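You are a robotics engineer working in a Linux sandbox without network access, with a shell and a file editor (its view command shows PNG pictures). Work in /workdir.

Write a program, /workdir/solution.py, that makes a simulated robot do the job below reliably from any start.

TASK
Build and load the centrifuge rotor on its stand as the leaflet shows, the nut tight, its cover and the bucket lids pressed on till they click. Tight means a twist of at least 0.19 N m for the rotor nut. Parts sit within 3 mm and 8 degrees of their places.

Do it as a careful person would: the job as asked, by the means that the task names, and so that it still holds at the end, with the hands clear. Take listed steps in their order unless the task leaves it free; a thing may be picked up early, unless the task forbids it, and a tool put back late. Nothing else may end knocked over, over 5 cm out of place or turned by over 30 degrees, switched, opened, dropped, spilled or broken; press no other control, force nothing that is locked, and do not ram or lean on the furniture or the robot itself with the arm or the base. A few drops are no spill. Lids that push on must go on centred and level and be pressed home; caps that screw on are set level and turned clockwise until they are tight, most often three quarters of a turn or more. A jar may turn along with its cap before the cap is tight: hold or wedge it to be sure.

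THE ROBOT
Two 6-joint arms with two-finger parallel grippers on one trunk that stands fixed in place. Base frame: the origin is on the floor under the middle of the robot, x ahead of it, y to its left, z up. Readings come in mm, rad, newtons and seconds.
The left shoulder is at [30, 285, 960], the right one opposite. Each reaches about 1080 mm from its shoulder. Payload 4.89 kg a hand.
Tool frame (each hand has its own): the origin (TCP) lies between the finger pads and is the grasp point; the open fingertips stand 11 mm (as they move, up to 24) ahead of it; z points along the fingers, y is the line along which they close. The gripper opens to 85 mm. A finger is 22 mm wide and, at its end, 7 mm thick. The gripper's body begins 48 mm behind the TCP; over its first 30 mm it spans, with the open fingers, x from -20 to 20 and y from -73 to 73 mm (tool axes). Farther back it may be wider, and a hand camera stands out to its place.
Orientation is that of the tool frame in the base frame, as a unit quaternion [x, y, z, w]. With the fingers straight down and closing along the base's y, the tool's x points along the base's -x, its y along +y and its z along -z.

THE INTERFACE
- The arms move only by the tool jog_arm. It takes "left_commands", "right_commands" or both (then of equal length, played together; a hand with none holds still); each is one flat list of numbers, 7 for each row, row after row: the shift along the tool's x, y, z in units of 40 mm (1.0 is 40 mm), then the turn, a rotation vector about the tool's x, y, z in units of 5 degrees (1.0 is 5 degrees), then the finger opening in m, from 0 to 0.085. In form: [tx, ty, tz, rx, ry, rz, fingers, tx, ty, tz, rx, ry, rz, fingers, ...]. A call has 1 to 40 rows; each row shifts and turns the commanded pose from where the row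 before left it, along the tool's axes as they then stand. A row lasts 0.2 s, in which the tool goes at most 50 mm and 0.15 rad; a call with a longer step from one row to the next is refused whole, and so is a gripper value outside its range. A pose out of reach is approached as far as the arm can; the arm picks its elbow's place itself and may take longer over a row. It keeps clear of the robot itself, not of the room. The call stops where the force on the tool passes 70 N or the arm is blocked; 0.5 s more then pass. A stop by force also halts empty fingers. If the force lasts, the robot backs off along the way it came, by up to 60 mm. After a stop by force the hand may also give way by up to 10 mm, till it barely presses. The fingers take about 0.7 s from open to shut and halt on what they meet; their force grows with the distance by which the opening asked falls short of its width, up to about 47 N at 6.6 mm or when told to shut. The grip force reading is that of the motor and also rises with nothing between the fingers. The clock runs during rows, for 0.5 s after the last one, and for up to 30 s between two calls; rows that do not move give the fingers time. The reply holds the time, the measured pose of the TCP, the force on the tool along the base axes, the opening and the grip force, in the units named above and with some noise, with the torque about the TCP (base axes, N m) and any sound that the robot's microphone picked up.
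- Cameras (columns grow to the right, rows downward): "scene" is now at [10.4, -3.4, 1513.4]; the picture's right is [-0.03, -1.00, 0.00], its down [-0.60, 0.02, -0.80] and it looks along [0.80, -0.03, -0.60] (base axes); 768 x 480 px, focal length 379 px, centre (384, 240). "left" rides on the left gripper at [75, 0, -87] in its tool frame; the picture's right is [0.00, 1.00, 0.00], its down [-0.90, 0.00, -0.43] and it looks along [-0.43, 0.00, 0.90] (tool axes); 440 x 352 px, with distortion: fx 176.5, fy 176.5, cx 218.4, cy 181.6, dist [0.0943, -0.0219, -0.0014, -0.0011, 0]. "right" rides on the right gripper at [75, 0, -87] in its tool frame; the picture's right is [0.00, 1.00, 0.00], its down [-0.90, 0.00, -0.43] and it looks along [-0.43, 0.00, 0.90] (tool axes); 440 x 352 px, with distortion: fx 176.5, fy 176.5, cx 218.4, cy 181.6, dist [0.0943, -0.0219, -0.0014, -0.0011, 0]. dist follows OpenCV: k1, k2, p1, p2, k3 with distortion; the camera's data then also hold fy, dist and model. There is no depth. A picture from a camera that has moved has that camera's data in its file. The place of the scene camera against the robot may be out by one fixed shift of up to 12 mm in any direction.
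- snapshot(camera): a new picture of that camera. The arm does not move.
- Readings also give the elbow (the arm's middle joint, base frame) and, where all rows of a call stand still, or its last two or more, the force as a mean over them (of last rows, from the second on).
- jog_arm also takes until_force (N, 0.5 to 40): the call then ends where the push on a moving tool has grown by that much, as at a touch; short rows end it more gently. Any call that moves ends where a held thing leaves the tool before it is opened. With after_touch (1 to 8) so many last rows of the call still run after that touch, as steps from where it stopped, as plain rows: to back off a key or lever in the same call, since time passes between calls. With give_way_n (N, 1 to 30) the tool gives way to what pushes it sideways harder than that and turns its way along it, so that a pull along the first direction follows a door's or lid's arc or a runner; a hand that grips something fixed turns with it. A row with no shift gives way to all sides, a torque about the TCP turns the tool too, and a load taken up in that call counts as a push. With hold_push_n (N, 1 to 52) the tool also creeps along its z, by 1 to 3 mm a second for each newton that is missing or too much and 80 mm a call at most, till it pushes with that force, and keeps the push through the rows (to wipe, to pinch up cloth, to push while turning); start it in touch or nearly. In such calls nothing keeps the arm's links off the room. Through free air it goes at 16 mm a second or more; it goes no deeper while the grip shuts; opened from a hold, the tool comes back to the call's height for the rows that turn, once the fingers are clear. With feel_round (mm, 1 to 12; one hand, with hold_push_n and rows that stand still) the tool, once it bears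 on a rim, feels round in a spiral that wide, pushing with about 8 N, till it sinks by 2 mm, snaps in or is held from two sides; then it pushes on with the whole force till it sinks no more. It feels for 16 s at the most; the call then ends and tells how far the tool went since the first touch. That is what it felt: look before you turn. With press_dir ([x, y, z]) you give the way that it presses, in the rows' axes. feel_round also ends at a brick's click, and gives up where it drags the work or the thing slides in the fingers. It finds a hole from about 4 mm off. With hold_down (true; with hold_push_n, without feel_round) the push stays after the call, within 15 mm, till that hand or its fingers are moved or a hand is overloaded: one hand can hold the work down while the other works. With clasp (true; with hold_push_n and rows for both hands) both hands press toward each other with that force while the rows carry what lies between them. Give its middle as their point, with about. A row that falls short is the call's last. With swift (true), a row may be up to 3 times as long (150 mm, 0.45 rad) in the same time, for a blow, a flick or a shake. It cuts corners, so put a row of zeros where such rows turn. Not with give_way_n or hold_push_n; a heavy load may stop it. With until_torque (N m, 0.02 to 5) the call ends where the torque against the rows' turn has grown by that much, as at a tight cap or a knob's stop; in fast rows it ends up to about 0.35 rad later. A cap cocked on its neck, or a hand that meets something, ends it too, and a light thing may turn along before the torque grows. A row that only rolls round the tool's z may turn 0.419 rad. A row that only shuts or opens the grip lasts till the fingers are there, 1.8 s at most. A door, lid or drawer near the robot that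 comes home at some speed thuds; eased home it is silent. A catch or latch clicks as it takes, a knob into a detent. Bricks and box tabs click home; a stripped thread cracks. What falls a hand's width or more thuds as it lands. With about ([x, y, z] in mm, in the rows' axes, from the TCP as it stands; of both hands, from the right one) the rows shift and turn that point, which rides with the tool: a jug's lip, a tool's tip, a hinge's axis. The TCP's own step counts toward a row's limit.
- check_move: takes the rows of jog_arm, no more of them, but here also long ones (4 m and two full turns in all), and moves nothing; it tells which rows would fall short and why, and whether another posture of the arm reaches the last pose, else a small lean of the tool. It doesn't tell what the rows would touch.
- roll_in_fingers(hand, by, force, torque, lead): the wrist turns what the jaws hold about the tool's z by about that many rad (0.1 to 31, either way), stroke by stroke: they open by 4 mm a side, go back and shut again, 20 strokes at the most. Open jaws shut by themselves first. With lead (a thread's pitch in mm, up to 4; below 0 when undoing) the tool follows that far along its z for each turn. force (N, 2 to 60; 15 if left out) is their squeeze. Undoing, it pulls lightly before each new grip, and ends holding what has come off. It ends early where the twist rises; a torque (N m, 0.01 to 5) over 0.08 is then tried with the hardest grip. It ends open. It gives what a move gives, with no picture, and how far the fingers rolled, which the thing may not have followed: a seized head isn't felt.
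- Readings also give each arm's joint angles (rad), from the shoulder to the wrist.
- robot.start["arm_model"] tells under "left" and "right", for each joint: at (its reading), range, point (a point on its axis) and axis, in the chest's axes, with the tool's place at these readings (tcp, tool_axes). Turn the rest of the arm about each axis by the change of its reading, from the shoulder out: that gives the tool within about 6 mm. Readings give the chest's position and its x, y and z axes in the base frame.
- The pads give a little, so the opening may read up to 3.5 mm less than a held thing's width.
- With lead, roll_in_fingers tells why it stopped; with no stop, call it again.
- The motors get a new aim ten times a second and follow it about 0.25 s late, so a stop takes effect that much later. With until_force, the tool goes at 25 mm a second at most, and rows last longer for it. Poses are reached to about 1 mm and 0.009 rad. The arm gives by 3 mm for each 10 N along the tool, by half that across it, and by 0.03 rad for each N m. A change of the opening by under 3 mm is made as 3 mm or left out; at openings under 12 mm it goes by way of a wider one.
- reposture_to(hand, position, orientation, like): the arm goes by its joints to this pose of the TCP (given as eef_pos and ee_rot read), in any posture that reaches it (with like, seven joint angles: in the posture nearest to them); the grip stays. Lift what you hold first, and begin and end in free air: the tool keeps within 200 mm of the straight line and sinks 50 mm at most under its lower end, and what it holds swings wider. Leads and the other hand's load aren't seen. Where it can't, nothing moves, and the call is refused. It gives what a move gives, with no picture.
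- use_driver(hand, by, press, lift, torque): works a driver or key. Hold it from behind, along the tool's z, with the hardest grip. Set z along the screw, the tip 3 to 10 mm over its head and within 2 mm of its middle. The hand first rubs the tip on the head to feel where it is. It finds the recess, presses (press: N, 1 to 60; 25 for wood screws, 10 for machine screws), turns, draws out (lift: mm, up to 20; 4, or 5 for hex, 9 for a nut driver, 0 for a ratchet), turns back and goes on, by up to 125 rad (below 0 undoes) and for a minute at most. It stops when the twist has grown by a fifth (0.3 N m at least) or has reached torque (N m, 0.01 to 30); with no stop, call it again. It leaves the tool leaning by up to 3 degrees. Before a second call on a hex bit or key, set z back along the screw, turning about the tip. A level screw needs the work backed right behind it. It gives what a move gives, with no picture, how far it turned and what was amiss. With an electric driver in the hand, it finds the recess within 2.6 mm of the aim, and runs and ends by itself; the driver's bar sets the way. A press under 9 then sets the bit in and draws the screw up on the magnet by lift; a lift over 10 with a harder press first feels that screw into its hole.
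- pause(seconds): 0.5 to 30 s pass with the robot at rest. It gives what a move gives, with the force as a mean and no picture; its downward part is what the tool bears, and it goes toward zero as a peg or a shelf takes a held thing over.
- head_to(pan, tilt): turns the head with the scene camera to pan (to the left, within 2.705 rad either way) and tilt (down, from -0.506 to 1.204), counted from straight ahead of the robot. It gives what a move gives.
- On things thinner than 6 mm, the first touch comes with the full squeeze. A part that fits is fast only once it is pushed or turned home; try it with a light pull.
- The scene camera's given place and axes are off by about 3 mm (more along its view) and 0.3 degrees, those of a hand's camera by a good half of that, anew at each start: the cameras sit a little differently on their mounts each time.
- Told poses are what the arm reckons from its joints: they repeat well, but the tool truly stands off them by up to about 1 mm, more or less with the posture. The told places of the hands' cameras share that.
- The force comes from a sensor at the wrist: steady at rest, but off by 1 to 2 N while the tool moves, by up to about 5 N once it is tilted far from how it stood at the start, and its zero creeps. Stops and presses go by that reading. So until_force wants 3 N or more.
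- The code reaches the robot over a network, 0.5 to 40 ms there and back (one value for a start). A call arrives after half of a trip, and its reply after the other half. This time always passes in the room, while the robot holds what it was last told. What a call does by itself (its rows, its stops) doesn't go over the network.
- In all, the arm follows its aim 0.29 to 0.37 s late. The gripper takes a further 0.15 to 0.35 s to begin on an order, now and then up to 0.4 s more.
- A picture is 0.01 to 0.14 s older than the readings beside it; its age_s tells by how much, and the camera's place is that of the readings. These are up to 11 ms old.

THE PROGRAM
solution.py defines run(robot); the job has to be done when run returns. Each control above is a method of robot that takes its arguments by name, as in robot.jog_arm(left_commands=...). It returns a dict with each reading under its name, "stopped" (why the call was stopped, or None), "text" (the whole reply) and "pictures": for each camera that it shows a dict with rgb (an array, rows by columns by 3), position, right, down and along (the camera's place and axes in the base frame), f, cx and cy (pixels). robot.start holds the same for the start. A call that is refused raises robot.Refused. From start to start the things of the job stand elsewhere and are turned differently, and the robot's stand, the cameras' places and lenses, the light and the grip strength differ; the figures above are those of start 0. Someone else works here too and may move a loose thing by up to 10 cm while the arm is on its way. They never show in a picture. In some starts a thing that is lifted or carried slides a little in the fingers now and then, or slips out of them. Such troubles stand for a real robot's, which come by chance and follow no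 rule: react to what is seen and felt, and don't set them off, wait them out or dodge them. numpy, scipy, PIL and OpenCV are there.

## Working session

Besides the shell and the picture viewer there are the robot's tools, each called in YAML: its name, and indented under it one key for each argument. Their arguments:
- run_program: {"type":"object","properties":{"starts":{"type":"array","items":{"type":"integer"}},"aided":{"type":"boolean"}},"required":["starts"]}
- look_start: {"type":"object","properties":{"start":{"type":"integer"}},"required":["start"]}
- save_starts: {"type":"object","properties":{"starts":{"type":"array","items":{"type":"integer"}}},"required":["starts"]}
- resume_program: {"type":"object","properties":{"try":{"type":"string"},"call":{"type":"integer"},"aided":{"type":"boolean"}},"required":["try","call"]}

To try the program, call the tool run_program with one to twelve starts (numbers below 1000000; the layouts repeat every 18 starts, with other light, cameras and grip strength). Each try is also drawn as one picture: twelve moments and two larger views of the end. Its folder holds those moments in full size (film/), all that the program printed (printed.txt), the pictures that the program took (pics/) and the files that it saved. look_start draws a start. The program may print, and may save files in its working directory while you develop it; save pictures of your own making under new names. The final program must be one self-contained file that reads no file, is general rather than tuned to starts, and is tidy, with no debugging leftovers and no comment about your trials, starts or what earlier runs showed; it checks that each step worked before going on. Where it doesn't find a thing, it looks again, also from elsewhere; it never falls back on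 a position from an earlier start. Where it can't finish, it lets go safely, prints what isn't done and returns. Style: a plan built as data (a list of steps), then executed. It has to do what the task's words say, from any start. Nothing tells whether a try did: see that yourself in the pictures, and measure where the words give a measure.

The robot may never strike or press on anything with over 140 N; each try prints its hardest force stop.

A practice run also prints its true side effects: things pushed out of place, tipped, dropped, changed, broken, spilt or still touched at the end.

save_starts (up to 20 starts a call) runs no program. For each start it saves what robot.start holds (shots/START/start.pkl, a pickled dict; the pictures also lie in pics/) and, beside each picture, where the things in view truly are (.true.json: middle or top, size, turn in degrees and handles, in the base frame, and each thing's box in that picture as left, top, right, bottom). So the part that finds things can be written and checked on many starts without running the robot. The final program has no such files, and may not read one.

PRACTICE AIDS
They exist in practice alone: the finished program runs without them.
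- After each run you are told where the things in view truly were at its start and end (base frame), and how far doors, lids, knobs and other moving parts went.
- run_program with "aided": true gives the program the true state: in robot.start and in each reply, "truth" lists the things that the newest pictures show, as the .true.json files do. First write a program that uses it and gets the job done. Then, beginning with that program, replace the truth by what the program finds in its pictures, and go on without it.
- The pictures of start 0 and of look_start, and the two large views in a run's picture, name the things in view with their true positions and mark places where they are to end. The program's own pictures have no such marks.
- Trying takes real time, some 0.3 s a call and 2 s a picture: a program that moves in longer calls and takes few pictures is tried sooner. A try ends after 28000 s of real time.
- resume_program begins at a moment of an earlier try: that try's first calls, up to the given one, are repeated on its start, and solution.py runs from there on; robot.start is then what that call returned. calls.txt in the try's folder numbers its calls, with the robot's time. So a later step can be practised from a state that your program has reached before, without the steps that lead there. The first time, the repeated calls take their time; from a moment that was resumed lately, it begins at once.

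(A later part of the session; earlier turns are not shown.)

```bash
cd /workdir && cat src/40_hand.py src/45_holds.py
```

```text
# ---------------------------------------------------------------------- arms

FINGERS_DOWN = pose(turn=(0, 180, 0))
CAMERA_IN_TOOL = np.array([75.0, 0.0, -87.0])
OPEN = 85.0
WRIST_RADIUS = 65.0


class Trouble(Exception):
    """Something did not go as it should."""


def tool_pose(at, heading, lean):
    """Fingers down and leaning toward `heading`, closing along a level line."""
    return upright(at, heading) @ pose(turn=(0, -lean, 0)) @ FINGERS_DOWN


def heading_of(tool):
    return math.degrees(math.atan2(-tool[0, 1], tool[1, 1]))


def lean_of(tool):
    return 180 - tilt_of(tool)


def viewpoint(target, distance, heading, lean, off_axis=10.0):
    """The tool pose whose camera sees the target, `off_axis` degrees further from the fingers."""
    tool = tool_pose((0, 0, 0), heading, lean)
    a = math.radians(25.4 - off_axis)
    return shifted(tool, target - apply(tool, CAMERA_IN_TOOL + distance * np.array([-math.sin(a), 0, math.cos(a)])))


def between(a, b, step, turn):
    """Tool poses from a (left out) to b along a straight line. The heading never swings through the rear."""
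    shift, swing = b[:3, 3] - a[:3, 3], heading_of(b) - heading_of(a)
    rest = turn_between(upright((0, 0, 0), swing) @ a, b)
    n = max(1, math.ceil(norm(shift) / step), math.ceil((abs(swing) + norm(rest)) / turn))
    return [upright(a[:3, 3] + shift * k / n, swing * k / n) @ shifted(a, -a[:3, 3]) @ pose(turn=rest * k / n)
            for k in range(1, n + 1)]


class Hand:
    """One arm with its gripper and camera. Moves are reckoned from the measured pose."""

    def __init__(self, robot, side, clicks):
        self.robot, self.side, self.clicks = robot, side, clicks
        self.mirror = np.array([1, 1 if side == "left" else -1, 1])
        self.shoulder = np.add(robot.start["chest position"], robot.start["arm_model"][side]["point"][0])
        self.home = tool_pose(self.shoulder + self.mirror * [390, 30, 290], 0, 0)
        self.read(robot.start)
        self.mount = inverse(self.pose) @ View(robot.start["pictures"][side]).pose
        self.asked = min(self.opening, OPEN)
        self.load = None

    def read(self, reply):
        self.pose = pose(reply[self.side + "_eef_pos"], Rotation.from_quat(reply[self.side + "_ee_rot"]).as_rotvec(True))
        self.opening = reply[self.side + "_opening"]
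        self.force = np.array(reply[self.side + "_wrist_force"])
        self.stopped = reply["stopped"]

    def call(self, control, **arguments):
        reply = getattr(self.robot, control)(**arguments)
        self.read(reply)
        for line in reply["text"].splitlines():
            self.clicks += re.findall(r"snap|pop", line) if line.startswith("heard") else []

    @property
    def place(self):
        return self.pose[:3, 3]

    @property
    def parked(self):
        return norm(self.place - self.home[:3, 3]) < 20

    @property
    def holds(self):
        return self.load and self.opening > self.load.hold.width / 2 and "left the tool" not in (self.stopped or "")

    def posture(self, tool):
        """What the arm has to spare at a pose (mm of stretch, or degrees of a joint), and where its wrist joints are."""
        x, z = tool[:3, 0] * self.mirror, tool[:3, 2] * self.mirror
        wrist = (tool[:3, 3] - self.shoulder) * self.mirror - 242 * z
        out = math.sqrt(max(wrist[0] ** 2 + wrist[1] ** 2 - 134 ** 2, 1.0))
        pan = pose(turn=(0, 0, math.degrees(math.atan2(wrist[1], wrist[0]) + math.atan2(134, out))))[:3, :3]
        x, z = x @ pan, z @ pan
        bend, pitch = math.degrees(math.acos(np.clip(-z[1], -1, 1))), math.atan2(-z[0], -z[2])
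        link = 100 * np.array([-math.cos(pitch), 0, math.sin(pitch)])
        stretch = math.hypot(out + link[0], wrist[2] + link[2])
        x = (pose(turn=(-bend, 0, 0)) @ pose(turn=(0, -math.degrees(pitch), 0)))[:3, :3] @ x
        roll = math.degrees(math.atan2(x[2], -x[0]))
        joints = self.shoulder + self.mirror * (wrist + np.array([0 * link, link, link + [0, 134, 0]]) @ pan.T)
        return min(816.5 - stretch, stretch - 300, 170 - abs(roll), 70 - abs(bend - 90)), joints

    def slack(self, tool):
        return self.posture(tool)[0]

    def within_reach(self, tool):
        """The pose, drawn in toward the shoulder as far as the arm needs it."""
        inward = (self.shoulder - tool[:3, 3]) * [1, 1, 0]
        choices = (shifted(tool, inward / norm(inward) * by) for by in range(0, 150, 2))
        return next((choice for choice in choices if self.slack(choice) >= 3), tool)

    def bearing(self, place):
        return math.degrees(math.atan2(*(place - self.shoulder)[1::-1]))

    def jog(self, poses, still=2, **options):
        """One row to each pose, then rows at rest. Tells whether all of them ran."""
        rows, last = [], self.pose
        for tool in list(poses) + [None] * still:
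            tool = last if tool is None else tool
            rows.append([*(inverse(last) @ tool)[:3, 3] / 40, *turn_between(last, tool) / 5, self.asked / 1000])
            last = tool
        for first in range(0, len(rows), 40):
            flat = [float(v) for row in rows[first:first + 40] for v in row]
            self.call("jog_arm", **{self.side + "_commands": flat}, **options)
            if self.load and not self.holds:
                raise Trouble("it has slipped out of the fingers")
            if self.stopped:
                return False
        return True

    def move(self, *waypoints, step=35.0, turn=6.0, still=2, **options):
        poses = [self.pose]
        for waypoint in waypoints:
            poses += between(poses[-1], waypoint, step, turn)
        return self.jog(poses[1:], still, **options)

    def rise(self, by, step=8.0):
        self.move(self.within_reach(shifted(self.pose, UP * by)), step=step)

    def trim(self, goal):
        """Takes out what the arm is left off its goal in free air."""
        for _ in range(2):
            if norm(goal[:3, 3] - self.place) > 0.8 or norm(turn_between(self.pose, goal)) > 0.5:
                self.move(goal, step=5)

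    def push_down(self, force, poses=(), rows=10):
        self.jog(poses, rows, hold_push_n=force, press_dir=[float(v) for v in -self.pose[2, :3]])

    def set_fingers(self, opening):
        self.asked = float(np.clip(opening, 0, OPEN))
        self.jog([], still=1)

    def close_on(self, hold):
        """Shuts the fingers, and opens them again unless they meet something of the right width."""
        self.set_fingers(0)
        if abs(self.opening - hold.width + 0.5) > 3:
            self.set_fingers(hold.opening)
        return not self.asked

    def look(self):
        view = View(self.robot.snapshot(camera=self.side)["pictures"][self.side])
        view.pose = self.pose @ self.mount
        view.tool = self.pose
        return view.without([(gripper(round(self.opening)), self.pose)])


# ------------------------------------------------------------- holding parts

@dataclass(frozen=True, eq=False)
class Hold:
    """A way to hold a part: the tool's pose in the part's frame, and the width between the pads."""
    tool: np.ndarray
    width: float

    @property
    def opening(self):
        """With this the fingers pass over the part."""
        return min(OPEN, round(self.width) + 16)


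def end_hold(end, width, height, lean):
    """From one end, with the fingertips `height` short of the other and the part's axis running through the pads."""
    across = math.copysign(min(abs(lean) / 3, width / 5.5), lean)
    height += (11 - abs(across)) * math.sin(math.radians(abs(lean)))
    return Hold(end @ tool_pose(UP * height, 0, lean) @ pose((-across, 0, -fingertip(width))), width)


def top_holds(kind, leans):
    return [end_hold(np.eye(4), kind.width, kind.grip_height, lean) for lean in leans]


def all_holds(kind):
    """From the top, from the foot and from the side, for a part that has to be moved or turned over first."""
    if kind.shape is ROTOR:
        return top_holds(kind, kind.leans)
    foot = kind.shape.corners[kind.shape.corners[:, 2] <= 20]
    width = 2 * np.hypot(foot[:, 0], foot[:, 1]).max()
    leans = (-58, -52, -46, -30, -15, 0, 15, 30, 36, 42)
    return (top_holds(kind, leans)
            + [end_hold(pose(UP * kind.height, (0, 180, 0)), width, max(kind.height - 20, 2), lean) for lean in leans]
            + [Hold(tool_pose(UP * min(kind.height / 2, 25), 0, lean) @ pose(UP * (7 - fingertip(width))), width)
               for lean in (-110, -90, -70, 70, 90, 110)])


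def headroom(tool, hold, points):
    """How far the tool has to rise for its fingertips to be clear of these points."""
    tips = apply(tool, block((-11, 11), (-hold.opening / 2, hold.opening / 2), (fingertip(hold.width),)))
    return UP * (points[:, 2].max() - tips[:, 2].min() + 22)


@dataclass(eq=False)
class Thing:
    kind: Kind
    pose: np.ndarray
    state: str            # "unsure", "loose", "held" or "fitted"
    weight: float = 0     # of the best sighting of it
    support: float = 0
    studied: bool = False  # whether it has been looked at from the side, where it now is
    mishaps: int = 0

    @property
    def place(self):
        return self.pose[:3, 3]

    @property
    def middle(self):
        return self.kind.middle(self.pose)

    @property
    def stands(self):
        return tilt_of(self.pose) < 20

    @property
    def racked(self):
        return bool(self.kind.raised) and self.stands and self.state == "loose"

    @property
    def vague(self):
        """Whether it takes a look from the side to tell which way it points."""
        return not self.studied and (self.kind.shape is BUCKET or not self.stands)

    @property
    def points(self):
        return apply(self.pose, self.kind.shape.surface)

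    @property
    def posts(self):
        if not self.stands:
            return posts_under(self.points)
        return posts_at(self.pose, self.kind.posts + RACK_POSTS * self.racked)


@dataclass(eq=False)
class Move:
    """How a hand takes a thing and brings it to a goal."""
    hand: Hand
    thing: Thing
    hold: Hold
    spin: float         # of the hold about the thing's axis
    goal: np.ndarray
    setting: np.ndarray  # the tool's pose at the goal
    merit: float
    grip: np.ndarray = None   # the thing's pose in the tool's frame, as last seen
    taken: np.ndarray = None  # the same, as seen just after it was lifted or had slid

    @property
    def taking(self):
        return spun(self.thing.pose, self.spin) @ self.hold.tool

    @property
    def headroom(self):
        """Over the thing at its goal."""
        return headroom(self.setting, self.hold, apply(self.goal, self.thing.kind.shape.corners))


@dataclass(eq=False)
class Shove:
    """How shut fingertips slide a thing along: pressing on its top if there is no `level`, else pushing from behind."""
    hand: Hand
    shift: np.ndarray
    level: float     # of the fingertips over the thing's foot
    start: np.ndarray = None

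    def aimed(self, points, heading, lean):
        way, tool = self.shift / norm(self.shift), tool_pose((0, 0, 0), heading, lean)
        low, high = points.min(0), points.max(0)
        fingers = apply(tool, grid((11, 11), (8, 8), (20, 2)) + UP * (fingertip(0) - 20))
        rise = (low[2] + self.level if self.level else high[2] + 4) - fingers[:, 2].min()
        tips = fingers[fingers[:, 2] + rise < high[2] + 4.5]
        over = ((low + high) / 2 - tips.mean(0)) * [1, 1, 0]
        ahead = (points @ way).min() - ((tips + over) @ way).max() - 5 if self.level else np.ptp(points @ way) / 7
        self.start = shifted(tool, UP * rise + over + way * ahead)
        return self

    @property
    def path(self):
        """In along the fingers, across, and out again."""
        end, back = shifted(self.start, self.shift), pose(UP * -100)
        return [self.start @ back, self.start, end, end @ back]
```

```bash
cd /workdir && cat src/50_bench.py
```

```text
# ----------------------------------------------------------------- the bench

def spins(kind, at):
    """The turns about a part's axis at which it can be gripped."""
    if 45 < tilt_of(at) < 135:
        return [half + roll for half in (0, 180) for roll in (0, -10, 10, -18, 18)]
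    return range(0, 360, 90 if kind.shape is ROTOR else 10)


def best(moves):
    return max(moves, key=lambda move: move.merit, default=None)


class Bench:
    """What is known about where the stand and the parts are, and how the hands can get at them."""

    def __init__(self, stand, hands):
        self.stand, self.hands = stand, hands
        self.things = []
        self.rack = np.zeros((0, 4))  # posts for the parts of the rack that have been emptied
        self.failures = []            # tool poses at which something went wrong
        self.given_up = []            # things that could not be got at, and may not be parts at all
        self.upset = set()            # the kinds of which a part may have fallen over

    def having(self, state, kind=None):
        return [thing for thing in self.things if thing.state == state and kind in (None, thing.kind)]

    def missing(self, kind):
        return kind.count > sum(thing.kind is kind and thing.state != "unsure" for thing in self.things)

    def forget(self, *things):
        self.things = [thing for thing in self.things if thing not in things]

    def below(self, place):
        return np.array([place[0], place[1], self.stand[2, 3]])

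    def fitted(self, name, near):
        return min(self.having("fitted", KINDS[name]), key=lambda t: norm(t.place - near[:3, 3]))

    def seat(self, kind, fork=None):
        """Where a part belongs: on the spindle, or in the fork that points this many quarter turns round."""
        if fork is None:
            return self.stand @ pose(UP * kind.seat)
        rotor = self.fitted("rotor", self.stand)
        yaw = yaw_of(self.stand) + 90 * fork
        yaw += wrap(yaw_of(rotor.pose) - yaw, 90)
        seat = upright(self.below(rotor.place), yaw) @ pose((FORK_RADIUS, 0, kind.seat))
        if kind.onto:
            seat[:2, 3] = self.fitted(kind.onto, seat).place[:2]
        return seat

    def built(self, but=None):
        """The shapes and poses of the stand and of what is on it."""
        return [(STAND, self.stand)] + [(t.kind.shape, t.pose) for t in self.having("fitted") if t is not but]

    def posts(self, but=(), wider=0):
        """All obstacles but these things, with loose things taken as `wider` than they are."""
        rows = [posts_at(self.stand, STAND_POSTS + LEAFLET_POSTS), self.rack]
        rows += [thing.posts for thing in self.having("fitted") if thing not in but]
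        rows += [thing.posts + [0, 0, 0, wider] for thing in self.having("loose") if thing not in but]
        return np.vstack(rows)

    def rise_for(self, hand, tool):
        """How far a hand at this pose has to rise, or may sink, to pass over all things with what it holds."""
        outline = gripper(round(hand.asked or hand.opening)).surface
        if hand.load:
            outline = np.vstack([outline, apply(hand.load.grip, hand.load.thing.kind.shape.surface)])
        posts = np.vstack([self.posts(wider=0 if hand.load else 30), [*self.stand[:3, 3], 2000]])
        return max(rise_over(apply(tool, outline), posts, CARRY_GAP), rise_over(hand.posture(tool)[1], posts, WRIST_RADIUS))

    # ---- reading pictures

    def sight(self, view, focus=None):
        """Fits the stand, the rotor and one more fitted thing to a view, and notes how they sit.

        Tells by how much the whole seems shifted in this view, and how well the last of them fitted.
        """
        things = [t for t in self.having("fitted") if t.kind.shape is ROTOR and t is not focus] + [focus] * bool(focus)
        views = [view.behind(self.built()[1:])] + [view.behind(self.built(but=thing)) for thing in things]
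        spread = [1.5, 1.5, 1]
        for thing in things:
            spread += [0.3, 0.3, 0.3, 2] if thing.kind.shape is ROTOR else [1.5, 1.5, 0.3, 1e-3]

        def poses(v):
            return [spun(shifted(t.pose, own[:3]), own[3]) for t, own in zip(things, v[3:].reshape(-1, 4))]

        def layout(v):
            shapes = [STAND] + [thing.kind.seated for thing in things]
            return [(part, view.pose, shape, shifted(at, v[:3]))
                    for part, shape, at in zip(views, shapes, [self.stand] + poses(v))]

        fit = fit_edges(layout, spread, (4, 3, 2, 1.5))
        for thing, at in zip(things, poses(fit.values)):
            if thing.kind.shape is ROTOR:
                at[:3, 3] = thing.place
            thing.pose = at
        return fit.values[:3], fit.support(slice(-1, None))

    def take_in(self, view, centre, half, expected=None):
        """Notes the loose parts that a view shows around a place on the bench, and returns them."""
        wanted = {kind: kind.count - len(self.having("fitted", kind) + self.having("held", kind)) for kind in KINDS.values()}
        beside = view.without(self.built())
        upon = view.behind(self.built()).without(self.built()[2:])
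        sightings = []
        for kind in filter(wanted.get, wanted):
            found = find_parts(beside, kind, centre, half) + (find_fallen(beside, kind, centre, half) if kind in self.upset else [])
            found = [sighting for sighting in found if self.in_the_open(kind.middle(sighting.pose))]
            if kind in self.upset and self.missing(kind) and norm(centre - self.stand[:3, 3]) < half:
                found += self.parts_on_stand(upon, kind)
            sightings += [((1 if tilt_of(s.pose) < 20 else 0.9) * s.weight, kind, s) for s in found]
        if expected:
            sightings += [((1.5 if expected.studied else 1) * sighting.weight, expected.kind, sighting)
                          for sighting in find_near(upon, expected.kind, expected.pose)]
        covered, seen = np.zeros_like(view.free), []
        for _, kind, sighting in sorted(sightings, key=lambda entry: -entry[0]):
            mask = view.mask(kind.bare, sighting.pose)
            if wanted[kind] and (mask & covered).sum() <= 0.5 * mask.sum():
                wanted[kind] -= 1
                covered |= mask
                seen.append(self.note(kind, sighting))
        return seen

    def parts_on_stand(self, view, kind):
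        """Parts that have fallen against the stand's plate or onto it, or stand on the rotor."""
        for level, nearest, farthest in STAND_LEVELS:
            area = (view, kind, self.stand[:3, 3] + UP * level, 170)
            for sighting in find_parts(*area) + (find_fallen(*area) if level < 50 else []):
                if nearest < np.abs(kind.middle(inverse(self.stand) @ sighting.pose)[:2]).max() < farthest:
                    yield sighting

    def in_the_open(self, place):
        """Whether a place is off the stand and short of the leaflet, whose drawings look like parts."""
        ahead, aside, _ = apply(inverse(self.stand), place)
        return ahead < (215 if abs(aside) < 350 else 260) and max(abs(ahead), abs(aside)) > 80

    def note(self, kind, sighting):
        seen = Thing(kind, sighting.pose, "unsure")
        known = self.having("loose", kind) + self.having("unsure", kind)
        thing = min(known, key=lambda t: norm(t.middle - seen.middle), default=None)
        if thing is None or norm(thing.middle - seen.middle) > 28:
            thing = seen
            self.things.append(thing)
        if kind.period and thing.stands and seen.stands:
            seen.pose = spun(seen.pose, kind.period * round((yaw_of(thing.pose) - yaw_of(seen.pose)) / kind.period))
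        if sighting.weight >= 0.85 * thing.weight:
            thing.studied &= norm(thing.middle - seen.middle) < 6 and norm(turn_between(thing.pose, seen.pose)) < 12
            thing.pose, thing.weight, thing.support = seen.pose, sighting.weight, sighting.support
        if sighting.sure and not any(t.kind is kind and norm(t.middle - seen.middle) < 28 for t in self.given_up):
            thing.state = "loose"
        return thing

    # ---- planning

    def merit(self, hand, tool, opening, lift, posts, flattest=64, most_awry=125):
        """How good a tool pose is, if the arm can reach it from above and touches nothing there."""
        slack, joints = hand.posture(tool)
        awry = abs(wrap(heading_of(tool) - hand.bearing(tool[:3, 3])))
        across = (self.stand[1, 3] - tool[1, 3]) * hand.mirror[1]
        if min(slack, hand.slack(shifted(tool, UP * lift))) < 4 or lean_of(tool) > flattest or awry > most_awry or across > 260:
            return None
        if min(apply(tool, gripper(opening).corners)[:, 2].min(), joints[:, 2].min() - WRIST_RADIUS) < self.stand[2, 3] + 1:
            return None
        near = posts[np.linalg.norm(posts[:, :2] - tool[:2, 3], axis=1) - posts[:, 3] < 190]
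        room = min(clearance(joints, posts) - WRIST_RADIUS, clearance(apply(tool, gripper(opening).surface), near))
        if room < 2:
            return None
        failed = sum(norm((tool - other)[:2, 3]) < 25 and norm(turn_between(tool, other)) < 20 for other in self.failures)
        return min(room, 12) + min(slack, 20) / 5 - lean_of(tool) / 8 - awry / 15 - 1.5 * hand.parked - 6 * failed

    def reaches(self, hand, thing, hold, at, lift):
        """The spins with which a hand can hold a thing at a pose, each with its merit."""
        posts = self.posts(but=[thing])
        merits = {spin: self.merit(hand, spun(at, spin) @ hold.tool, hold.opening, lift, posts)
                  for spin in spins(thing.kind, at)}
        return {spin: merit for spin, merit in merits.items() if merit is not None}

    def moves(self, thing, holds, goals, entry=0.0, period=0, short=0):
        """The best way for each hand and hold to bring a thing to each of these goals."""
        for hand, hold in itertools.product(self.hands, holds):
            takings = self.reaches(hand, thing, hold, thing.pose, thing.kind.lift)
            for goal in goals if takings else ():
                settings = self.reaches(hand, thing, hold, shifted(goal, UP * short), entry + HOVER - short)
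                pairs = [(a + b, first, second) for first, a in takings.items() for second, b in settings.items()
                         if not period or (second - first) % period == 0]
                if pairs:
                    merit, first, second = max(pairs)
                    merit += 10 * thing.support - norm(goal[:3, 3] - thing.place) / 100
                    yield Move(hand, thing, hold, first, goal, spun(goal, second) @ hold.tool, merit)

    def moves_to_seat(self, thing, seat):
        kind = thing.kind
        holds = top_holds(kind, kind.leans) if thing.stands or not kind.period else []
        return self.moves(thing, holds, [seat], kind.entry, kind.period, max(kind.short, 0))

    def free_spots(self, thing):
        """A few clear places on the bench, none far from a thing."""
        places = apply(self.stand, grid((105, 35), (560, 35), (0, 1)) - [70, 0, 0])
        room = distances(places, self.posts(but=[thing]))[0].min(1)
        cost = np.linalg.norm(places - thing.middle, axis=1) - 5 * room.clip(0, 110)
        spots = []
        for place in places[np.argsort(cost)]:
            if len(spots) < 6 and all(norm(place - other) > 90 for other in spots):
                spots.append(place)
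        return spots

    def move_aside(self, thing, seat=None, away_from=()):
        """A move to a free spot from which a thing gets on toward the seat."""
        kind, posts = thing.kind, self.posts(but=[thing])
        spots = [spot for spot in self.free_spots(thing) if all(norm(spot - other.middle) > 130 for other in away_from)]
        standing = [upright(spot) for spot in spots if not kind.raised]
        lying = [kind.resting(spot, tilt, yaw) for spot in spots for tilt in kind.tilts[:1] for yaw in range(0, 360, 45)]
        for goals in (standing, lying):
            goals = [goal for goal in goals if clearance(apply(goal, kind.shape.surface), posts) > 20]
            for move in sorted(self.moves(thing, all_holds(kind), goals), key=lambda m: -m.merit)[:40]:
                if seat is None or self.gets_on(thing, move.goal, seat):
                    return move
        return None

    def gets_on(self, thing, at, seat):
        """Whether a thing, if it were at this pose, could be taken to the seat or be stood up."""
        was, thing.pose = thing.pose, at
        upright_there = [] if thing.stands or thing.kind.raised else [upright(self.below(thing.middle))]
        gets = any(self.moves_to_seat(thing, seat)) or any(self.moves(thing, all_holds(thing.kind), upright_there))
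        thing.pose = was
        return gets

    def next_move(self, kind, seat):
        """The move that gets a part of this kind on toward the seat; a fallen one comes first."""
        things = self.having("loose", kind)
        for group in ([t for t in things if not t.stands], [t for t in things if t.stands]):
            move = best(move for thing in group for move in self.moves_to_seat(thing, seat))
            for thing in group:
                move = move or self.move_aside(thing, seat)
            if move:
                return move
        return None

    def make_room(self, kind):
        """A move that takes a neighbour away from the parts of this kind."""
        things = self.having("loose", kind)
        apart = {other: min(norm(other.middle - thing.middle) for thing in things) for other in self.having("loose")
                 if things and other.kind is not kind and not other.racked}
        moves = (self.move_aside(other, away_from=things) for other in sorted(apart, key=apart.get) if apart[other] < 110)
        return next(filter(None, moves), None)

    def is_stuck(self, thing):
        """Whether a thing leans on the stand's plate, or has been tried in vain where it is."""
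        return thing.mishaps >= 2 or clearance(thing.points, posts_at(self.stand, STAND_POSTS)) < -2

    def under_rotor(self, points, posts):
        """The clearance of points from these posts, and from the rotor, under which they may pass."""
        roofs = [clearance(points[points[:, 2] > rotor.place[2] - 2], rotor.posts) for rotor in self.having("fitted", KINDS["rotor"])]
        return min([clearance(points, posts), *roofs])

    def ways_out(self, thing, posts):
        """The shifts that slide a thing well on toward a free spot, the best first."""
        spots, solid = np.array(self.free_spots(thing)), self.posts(but=[thing])
        tight = min(self.under_rotor(thing.points, posts), 2) - 1

        def cost(shift):
            place = (thing.middle + shift)[None]
            return np.linalg.norm((spots - place)[:, :2], axis=1).min() - 2 * min(distances(place, solid)[0].min(), 90)

        shifts = []
        for way in circle(1, 0, 16):
            free = itertools.takewhile(lambda by: self.under_rotor(thing.points + way * by, posts) >= tight, range(10, 131, 10))
            shifts += [way * by for by in free if by in (50, 80, 130)]
        return sorted((shift for shift in shifts if cost(shift) < cost(0) - 30), key=cost)

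    def shove_merit(self, shove, solid, hollow):
        path, worst = shove.path, math.inf
        inner = (tool for a, b in zip(path, path[1:]) for tool in between(a, b, 30, 90))
        for tool in itertools.chain(path[1:3], inner):
            merit = self.merit(shove.hand, tool, 0, 0, hollow, 75, 165)
            if merit is None or self.under_rotor(apply(tool, gripper(0).surface), hollow[:0]) < 2:
                return None
            worst = min(worst, merit)
        return None if None in [self.merit(shove.hand, path[k], 0, 0, solid, 75, 165) for k in (0, 3)] else worst

    def shove_for(self, thing):
        """A way to slide a thing further into the open. Only what neither tips nor rolls is dragged by its top."""
        points, squat = thing.points, thing.stands and thing.kind.height < thing.kind.width
        solid, hollow = self.posts(but=[thing]), self.posts(but=[thing, *self.having("fitted", KINDS["rotor"])])
        for shift in [] if thing.racked else self.ways_out(thing, hollow):
            levels = [None] if squat or abs(shift @ thing.pose[:3, 2]) > 0.95 * norm(shift) else [3, 12]
            shoves = [Shove(hand, shift, level).aimed(points, heading, lean) for hand in self.hands for level in levels
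                      for heading in range(-150, 151, 15) for lean in (-72, -60, -45, -30, 0, 15, 30, 38, 46, 52)]
            merits = {shove: self.shove_merit(shove, solid, hollow) for shove in shoves}
            shoves = [shove for shove in shoves if merits[shove] is not None]
            if shoves:
                return max(shoves, key=merits.get)
        return None

    def viewpoints(self, thing, headings, leans):
        """Merit, hand and tool pose for each clear, close look at a thing."""
        posts = self.posts(but=[thing])
        target = thing.middle + UP * 15 * thing.stands
        for hand, heading, lean, distance in itertools.product(self.hands, headings, leans, (165, 200, 240)):
            tool = viewpoint(target, distance, heading, lean)
            merit = self.merit(hand, tool, OPEN, 0, self.posts(wider=10))
            ray = np.linspace(target, apply(tool, CAMERA_IN_TOOL), 30)
            if merit is not None:
                yield merit + min(clearance(ray, posts), 15) - distance / 15, hand, tool
```

```bash
cd /workdir && cat src/60_job.py
```

```text
# ------------------------------------------------------------------- the job

WORK_AREA = np.array([800.0, 0.0, 900.0])
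HEAD_VIEWS = ((0, 0.6), (0.3, 0.75), (-0.3, 0.75), (0, 0.4))
STAND_VIEWS = {"left": ((-25, 15), (-65, 25), (10, 30)), "right": ((30, 20), (65, 28), (0, 32))}
# Where a hand looks from: the tool's place beside the stand, its heading and its lean.
SURVEY = {"left": (((-50, 250, 230), 0, 5), ((-120, 30, 200), 0, 0)),
          "right": (((40, -300, 260), 5, 15), ((-80, -280, 260), 0, 0))}
SEARCH = {"left": (((-170, 300, 200), 0, 0), ((-120, 560, 230), 10, 0), ((70, 480, 230), 0, 20),
                   ((80, 130, 230), -40, 22), ((-10, 170, 220), -80, 15)),
          "right": (((-190, -130, 200), 0, 0), ((-190, -400, 200), 0, 0), ((-120, -660, 230), -10, 0),
                    ((60, -560, 230), 0, 20), ((70, -110, 230), 40, 25), ((-20, -90, 220), 80, 18))}
# What is tried when a part does not go in: a shift along the heading, one across it, and a turn.
NUDGES = ((0, 0, 0), (0, 0, 4), (0, 0, -4), (1.5, 0, 0), (-1.5, 0, 0), (0, 1.5, 0), (0, -1.5, 0), (3, 0, 0), (-3, 0, 0))
# How far a part in the fingers is expected to be shifted along, and turned about, the tool's axes.
FIRM, ASKEW = (1.5, 0.3, 0.4, 0.2, 0.7, 0.2), (3, 0.5, 3, 1, 6, 1)
ATTEMPTS = 16


class Job:
    def __init__(self, robot):
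        self.robot = robot
        self.clicks = []
        self.hands = [Hand(robot, side, self.clicks) for side in ("left", "right")]
        self.bench = None
        self.move = None           # the one that is under way
        self.lost_at = None        # where a part went missing that has not been looked for yet
        self.doubtful = None       # a move that may have left the present step's part on its seat

    # ---- getting about

    def travel(self, hand, goal):
        """Takes the other hand out of the way, and this one to the goal."""
        for other in self.hands:
            if other is not hand and not other.parked:
                self.go(other, other.home)
        self.go(hand, goal)

    def go(self, hand, goal):
        """Up, across over all that is in the way, and down to the goal. A part is carried no higher than need be."""
        step, ramp = (22, 20) if hand.load else (34, 0)
        line = [hand.pose] + between(hand.pose, goal, step, 6)
        needs = np.array([tool[2, 3] + (self.bench.rise_for(hand, tool) if self.bench else 0) for tool in line])
        needs[[0, -1]] = np.maximum(needs[[0, -1]], [hand.place[2], goal[2, 3]])
        heights = [(needs - ramp * np.abs(np.arange(len(line)) - k)).max() for k in range(len(line))]
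        line = [shifted(tool, UP * (height - tool[2, 3])) for tool, height in zip(line, heights)]
        path = between(hand.pose, line[0], step, 6) + line + line[-1:] + between(line[-1], goal, step, 6)
        path = [hand.within_reach(tool) for tool in path]
        steps = [tool for a, b in zip([hand.pose] + path, path) for tool in between(a, b, 45, 8)]
        if not hand.jog(steps):
            raise Trouble(f"the {hand.side} arm was stopped on its way: {hand.stopped}")
        if norm(path[-1][:3, 3] - hand.place) > 8 or norm(turn_between(path[-1], hand.pose)) > 4:
            raise Trouble(f"the {hand.side} arm did not get where it was sent")

    # ---- looking round

    def park(self):
        for hand in sorted(self.hands, key=lambda h: h.parked):
            self.go(hand, hand.home)

    def overviews(self):
        """Views of the whole bench, from one place after another."""
        for pan, tilt in HEAD_VIEWS:
            self.robot.head_to(pan=pan, tilt=tilt)
            yield View(self.robot.snapshot(camera="scene")["pictures"]["scene"])
        for hand in self.hands:
            yield hand.look()

    def get_ready(self):
        """Finds the stand, measures it and the hands' cameras against each other, and surveys the parts."""
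        self.park()
        stand = next(filter(None, (find_stand(view, WORK_AREA, 400) for view in self.overviews())), None)
        if stand is None:
            raise Trouble("the stand is not found")
        self.bench = Bench(stand.pose, self.hands)
        stands = []
        for hand in reversed(self.hands):
            stand = self.measure_stand(hand)
            stands.append([*stand[:3, 3], yaw_of(stand)])
            self.bench.stand = upright(np.mean(stands, 0)[:3], np.mean(stands, 0)[3])
            for station in SURVEY[hand.side]:
                self.look_from(hand, *station)

    def measure_stand(self, hand):
        views = []
        for distance in (220, 260, 190):
            for heading, lean in STAND_VIEWS[hand.side]:
                self.travel(hand, viewpoint(self.bench.stand[:3, 3] + UP * 50, distance, heading, lean, 5))
                views.append(hand.look())
            mount, stand, support = calibrate(views, hand.mount, self.bench.stand)
            if support >= 0.45:
                hand.mount = mount
                return stand
        raise Trouble(f"the {hand.side} hand's camera does not make out the stand")

    def look_from(self, hand, offset, heading, lean):
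        hand.asked = OPEN
        self.travel(hand, tool_pose(self.bench.stand[:3, 3] + offset, heading, lean))
        self.bench.take_in(hand.look(), self.bench.below(hand.place), 330)

    def search(self, kind):
        """Looks for a missing part from further and further places, and then closely at whatever might be it."""
        bench = self.bench
        bench.upset.add(kind)
        bench.forget(*bench.having("unsure", kind))
        near = (0, 0, 0) if self.lost_at is None else self.lost_at - bench.stand[:3, 3]
        self.lost_at = None
        stations = [(hand, station) for hand in self.hands for station in SURVEY[hand.side] + SEARCH[hand.side]]
        for hand, station in sorted(stations, key=lambda pair: norm(np.subtract(pair[1][0], near)[:2]) + 150 * pair[0].parked):
            if bench.missing(kind):
                self.look_from(hand, *station)
        for thing in sorted(bench.having("unsure", kind), key=lambda t: -t.weight)[:5]:
            if bench.missing(kind):
                with suppress(Trouble):
                    self.study(thing)
        if not bench.having("loose", kind) and bench.having("unsure", kind):
            max(bench.having("unsure", kind), key=lambda t: (t.studied, t.weight)).state = "loose"

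    def find_again(self, hand, thing):
        view = hand.look()
        thing.weight = 0
        if thing not in self.bench.take_in(view, self.bench.below(thing.middle), 130, thing):
            self.bench.forget(thing)
            raise Trouble(f"the {thing.kind.name} is not where it was")
        return view

    def study(self, thing):
        """Looks at a thing from the side: a bucket with one of its pins facing the camera, a lying part across its axis."""
        for _ in range(3):
            before = thing.pose
            yaw = math.degrees(math.atan2(*before[1::-1, 0 if thing.stands else 2]))
            headings = [yaw + side + off for side in (-90, 90) for off in (-12, 0, 12)]
            choices = [*self.bench.viewpoints(thing, headings, (20, 28, 36) if thing.stands else (0, 12, 24))]
            choices = choices or [*self.bench.viewpoints(thing, range(-90, 91, 30), (0, 15, 30, 45))]
            if not choices:
                break
            _, hand, tool = max(choices, key=lambda choice: choice[0])
            hand.asked = OPEN
            self.travel(hand, tool)
            view = self.find_again(hand, thing)
            if thing.stands and thing.kind.shape is BUCKET:
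                thing.pose = turn_to_pins(view, thing.pose, range(-90, 90, 3))
            if norm(turn_between(before, thing.pose)) < 12:
                break
        thing.studied = True

    # ---- taking a part

    def fetch(self, kind, seat):
        """Takes a part of this kind in hand, ready to be set on the seat."""
        bench = self.bench
        for _ in range(12):
            if self.lost_at is not None or not bench.having("loose", kind):
                self.search(kind)
            move = bench.next_move(kind, seat)
            things = [move.thing] if move else bench.having("loose", kind)
            vague = [thing for thing in things if thing.vague]
            if vague:
                self.study(vague[0])
                continue
            if (not move or bench.is_stuck(move.thing)) and any(map(self.shove, things)):
                continue
            move = self.move = move or bench.make_room(kind)
            if move is None:
                break
            self.take(move)
            if move.goal is seat:
                return move
            self.put_down(move.hand, move.goal, move.setting)
        bench.given_up += bench.having("loose", kind)
        bench.forget(*bench.having("loose", kind))
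        raise Trouble("none is found that the fingers can get at")

    def shove(self, thing):
        """Slides a thing into the open, where it has to be found anew. Tells whether there was a way."""
        shove = self.bench.shove_for(thing)
        if shove is None:
            return False
        hand, (outside, start, end, away) = shove.hand, shove.path
        hand.asked = 0
        self.travel(hand, outside)
        self.bench.forget(thing)
        self.lost_at = end[:3, 3]
        free = hand.move(start, step=4, until_force=4)
        if shove.level and free:
            hand.move(end, step=4, until_force=10)
        elif not shove.level and norm(hand.place - start[:3, 3]) < 15:
            if free:
                hand.move(shifted(start, UP * -10), step=1.5, still=0, until_force=3)
            hand.push_down(3, between(hand.pose, shifted(hand.pose, shove.shift), 2, 90), rows=0)
        hand.move(hand.pose @ inverse(end) @ away, step=10)
        return True

    def take(self, move):
        hand, thing, hold, kind = move.hand, move.thing, move.hold, move.thing.kind
        planned, was_vague = move.taking, thing.vague
        hand.asked = hold.opening
        above = headroom(planned, hold, thing.points)
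        self.travel(hand, shifted(planned, above))
        self.find_again(hand, thing)
        goal = move.taking
        if thing.vague and not was_vague or norm(turn_between(planned, goal)) > 20:
            raise Trouble(f"the {kind.name} is not as it was")
        if self.bench.merit(hand, goal, hold.opening, kind.lift, self.bench.posts(but=[thing]) - [0, 0, 0, 1]) is None:
            raise Trouble(f"there is no room for the fingers beside the {kind.name}")
        hand.move(shifted(goal, above), step=10)
        if not hand.move(goal, step=5, until_force=8):
            hand.move(shifted(goal, above), step=10)
            raise Trouble(f"the fingers met something beside the {kind.name}")
        hand.trim(goal)
        if not hand.close_on(hold):
            hand.move(shifted(goal, above), step=10)
            raise Trouble(f"the fingers missed the {kind.name}")
        if thing.racked:
            self.bench.rack = np.vstack([self.bench.rack, posts_at(thing.pose, RACK_POSTS)])
        move.taken = move.grip = inverse(hand.pose) @ thing.pose
        move.grip[1, 3] -= kind.middle(move.grip)[1]
        hand.load, thing.state = move, "held"
        hand.move(shifted(hand.pose, UP * 8), step=3, still=0)
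        hand.rise(CARRY_GAP, step=8)
        self.check_grip(hand, hand.look())
        move.taken = move.grip

    def check_grip(self, hand, view):
        """Measures how the part sits in the fingers, and whether it has slid down in them."""
        move, kind = hand.load, hand.load.thing.kind
        shape = kind.shape if move.thing.stands else kind.bare
        if not hand.holds:
            raise Trouble("it has slipped out of the fingers")
        at = view.tool @ move.taken
        held = fit_held(view, kind, shape, move.taken, FIRM, (4, 2, 1.5))
        sunk, _ = best_shift(view, shape, at, grid((0, 1), (0, 1), (6, 0.5)) - UP * 5)
        guesses = [(sunk, FIRM, 0)] if sunk[2] < -2.5 else []
        if held.support < 0.55:
            guesses += [(best_shift(view, shape, at, grid((8, 1), (0, 1), (8, 1)) @ view.tool[:3, :3].T)[0], ASKEW, 0.1)]
        for shift, spread, margin in guesses:
            slid = fit_held(view, kind, shape, inverse(view.tool) @ shifted(at, shift), spread, (4, 3, 2, 1.5))
            if slid.support > held.support + margin:
                held, move.taken = slid, slid.pose
        if held.support < 0.35:
            raise Trouble("it sits askew in the fingers")
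        move.grip = held.pose
        return held

    # ---- setting it down

    def over(self, hand, seat, height, tool=None, period=0):
        """The pose, about as turned as `tool`, that holds the part this far over a seat."""
        grip = hand.load.grip
        spin = yaw_of(inverse(seat) @ (hand.pose if tool is None else tool) @ grip)
        return spun(shifted(seat, UP * height), spin - wrap(spin, period) if period else spin) @ inverse(grip)

    def height_over(self, hand, seat):
        return apply(hand.pose, hand.load.grip[:3, 3])[2] - seat[2, 3]

    def put_down(self, hand, place, tool):
        """Sets the part in hand down loose."""
        thing = hand.load.thing
        self.travel(hand, self.over(hand, place, CARRY_GAP, tool))
        hand.move(self.over(hand, place, -4, tool), step=4, until_force=5)
        self.let_go(hand.load)
        thing.pose, thing.state, thing.weight, thing.studied = place, "loose", 0, False

    def let_go(self, move):
        hand = move.hand
        hand.load = None
        hand.set_fingers(move.hold.opening)
        hand.rise(move.headroom[2])

    def line_up(self, hand, step):
        """Brings the part over its seat, by pictures that show them both. Returns the seat as they show it."""
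        kind = step.kind
        for _ in range(3):
            view = hand.look()
            self.check_grip(hand, view)
            receiver = kind.onto and self.bench.fitted(kind.onto, self.bench.seat(kind, step.fork))
            shift, _ = self.bench.sight(view.without([(kind.shape, view.tool @ hand.load.grip)]), receiver)
            seat = shifted(self.bench.seat(kind, step.fork), shift)
            goal = self.over(hand, seat, kind.entry + HOVER, period=kind.period)
            if norm((goal[:3, 3] - hand.place) * [1, 1, 0.5]) < 4:
                break
            hand.trim(goal)
        goal = self.over(hand, seat, kind.entry + 5, period=kind.period)
        hand.move(goal, step=5)
        hand.trim(goal)
        return seat

    def lower(self, hand, seat):
        """Lowers the part onto its seat, giving way sideways and trying round about. Tells whether it went."""
        kind, free = hand.load.thing.kind, hand.force
        axes = upright((0, 0, 0), heading_of(hand.pose))
        for forward, sideways, turn in NUDGES:
            if turn and not kind.period:
                continue
            aim = spun(shifted(seat, apply(axes, (forward, sideways, 0))), turn)
            for _ in range(4):
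                hand.move(*(self.over(hand, aim, height, period=kind.period)
                            for height in (self.height_over(hand, aim) - 0.1, kind.short)),
                          step=2.2, still=0, until_force=4 if kind.shape is NUT else 6)
                hand.jog([], still=2)
                height, push = self.height_over(hand, seat), (hand.force - free) * [1, 1, 0]
                if height < kind.enough:
                    return True
                if norm(push) < 1.5:
                    break
                aim = shifted(aim, push / norm(push) * min(1.2, 0.3 * norm(push)))
            hand.rise(5, step=3)
        return False

    def bring(self, step):
        """Fetches the step's part and holds it on its seat."""
        kind = step.kind
        move = self.doubtful = self.fetch(kind, self.bench.seat(kind, step.fork))
        hand = move.hand
        for _ in range(2):
            self.travel(hand, self.over(hand, move.goal, kind.entry + HOVER, move.setting, kind.period))
            move.goal = self.line_up(hand, step)
            if self.lower(hand, move.goal):
                return move
        raise Trouble("it does not go onto its seat")

    def find_seated(self, move, step):
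        """If this move has left the step's part on its seat, puts the open fingers round it again."""
        hand, thing = move.hand, move.thing
        hand.asked = move.hold.opening
        self.travel(hand, shifted(move.setting, move.headroom))
        if self.is_seated(move, step):
            self.bench.forget(thing)
            goal = upright(thing.place, yaw_of(move.setting @ inverse(move.hold.tool)))
            hand.move(shifted(goal @ move.hold.tool, UP * max(step.kind.short, 0)), step=4, until_force=6)
            if hand.close_on(move.hold):
                move.goal, move.grip = goal, inverse(move.hold.tool)
                return move
        self.doubtful = None
        return None

    def is_seated(self, move, step):
        """Looks whether the part is on its seat, and if so notes it as fitted."""
        thing = move.thing
        seat = thing.pose = self.bench.seat(step.kind, step.fork)
        thing.state = "fitted"
        self.bench.forget(thing)
        self.bench.things.append(thing)
        _, support = self.bench.sight(move.hand.look(), thing)
        if support < 0.45 or norm(thing.place - seat[:3, 3]) > 5:
            self.bench.forget(thing)
        return thing in self.bench.things

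    # ---- the ways of making a part fast

    def screw_on(self, move):
        hand = move.hand
        hand.load = None
        for _ in range(8):
            hand.call("roll_in_fingers", hand=hand.side, by=31, force=20, torque=0.3, lead=PITCH)
            down = apply(hand.pose, move.grip[:3, 3])[2] - move.goal[2, 3] < 4
            tight = down and "twist" in (hand.stopped or "")
            if tight:
                break
            if hand.stopped and not down:
                hand.call("roll_in_fingers", hand=hand.side, by=-3, force=30, lead=-PITCH)
        self.let_go(move)
        if not tight:
            raise Trouble("it does not get tight")

    def press_on(self, move):
        hand = move.hand
        self.let_go(move)
        hand.set_fingers(0)
        edge = apply(hand.pose, (min(9.5, 3 * lean_of(hand.pose)), 0, fingertip(0)))
        touching = shifted(hand.pose, apply(move.goal, UP * move.thing.kind.height) - edge)
        hand.move(shifted(touching, UP * 8), step=5)
        hand.trim(shifted(touching, UP * 8))
        hand.move(shifted(touching, UP * -3), step=1.2, still=0, until_force=4)
        for force in (15, 30, 45, 52):
            if force < 50 or self.clicks[-1:] != ["snap"]:
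                hand.push_down(force)
        hand.push_down(2)
        hand.move(shifted(touching, UP * 20), step=5)
        if self.clicks[-1:] != ["snap"]:
            raise Trouble("it has not clicked")

    def close_bucket(self, move):
        """The rotor has some play on its drive, so the lid is first used to turn it square to the stand."""
        rotor = self.bench.fitted("rotor", self.bench.stand)
        off = wrap(yaw_of(self.bench.stand) - yaw_of(rotor.pose), 90)
        if abs(off) > 1.5:
            turn = upright(rotor.place, off) @ pose(-rotor.place)
            move.hand.move(turn @ move.hand.pose, step=1, until_force=8)
            move.goal = turn @ move.goal
            for thing in self.bench.having("fitted"):
                thing.pose = turn @ thing.pose
        self.press_on(move)

    # ---- the steps

    def carry_out(self, step):
        self.move = self.doubtful = None
        self.clicks.clear()
        for attempt in range(ATTEMPTS):
            try:
                if attempt:
                    self.recover()
                return self.fit(step)
            except (Trouble, self.robot.Refused) as trouble:
                print(f"{step}: {trouble}")
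                self.bench.upset.add(step.kind)
        raise Trouble(f"the {step.part} could not be fitted")

    def fit(self, step):
        move = (self.doubtful and self.find_seated(self.doubtful, step)) or self.bring(step)
        try:
            step.means(self, move)
        finally:
            self.bench.forget(move.thing)
        if not self.is_seated(move, step):
            self.lost_at = move.goal[:3, 3]
            raise Trouble("it is not seen on its seat")

    def recover(self):
        """Empties the hand after a trouble, and notes what not to try in the same way again."""
        move, self.move = self.move, None
        if move is None:
            return
        hand = move.hand
        if hand.load:
            hand.call("pause", seconds=1)
        if hand.load and not hand.holds:
            hand.load, self.lost_at = None, hand.place
            self.bench.forget(move.thing)
            return
        move.thing.mishaps += 1
        self.bench.failures.append(hand.pose if hand.load else move.taking)
        if hand.load:
            self.move, self.doubtful = move, None
            self.put_down(hand, move.thing.pose, move.taking)
            self.move = None

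    def finish(self):
        """Sets down what is still in hand and takes both hands clear."""
        for action in (self.recover, self.recover, self.park):
            with suppress(Trouble, self.robot.Refused):
                action()


@dataclass(frozen=True)
class Step:
    part: str
    means: callable
    fork: int = None

    @property
    def kind(self):
        return KINDS[self.part]

    def __str__(self):
        return self.part if self.fork is None else f"{self.part} for fork {self.fork}"


FORKS = (0, 1, 3, 2)  # the far ones first
PLAN = [Step("rotor", Job.let_go), Step("washer", Job.let_go), Step("nut", Job.screw_on), Step("cover", Job.press_on),
        *(Step("bucket", Job.let_go, fork) for fork in FORKS),
        *(Step("sleeve", Job.let_go, fork) for fork in FORKS),
        *(Step("tube", Job.let_go, fork) for fork in FORKS),
        *(Step("lid", Job.close_bucket, fork) for fork in FORKS)]


def run(robot):
    job, to_do = Job(robot), list(PLAN)
    try:
        job.get_ready()
        while to_do:
            job.carry_out(to_do[0])
            to_do.pop(0)
    except (Trouble, robot.Refused) as trouble:
        print(f"Stopped: {trouble}.")
    finally:
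        job.finish()
        print("Not done: " + ", ".join(map(str, to_do)) if to_do else "The rotor is built and loaded.")
```

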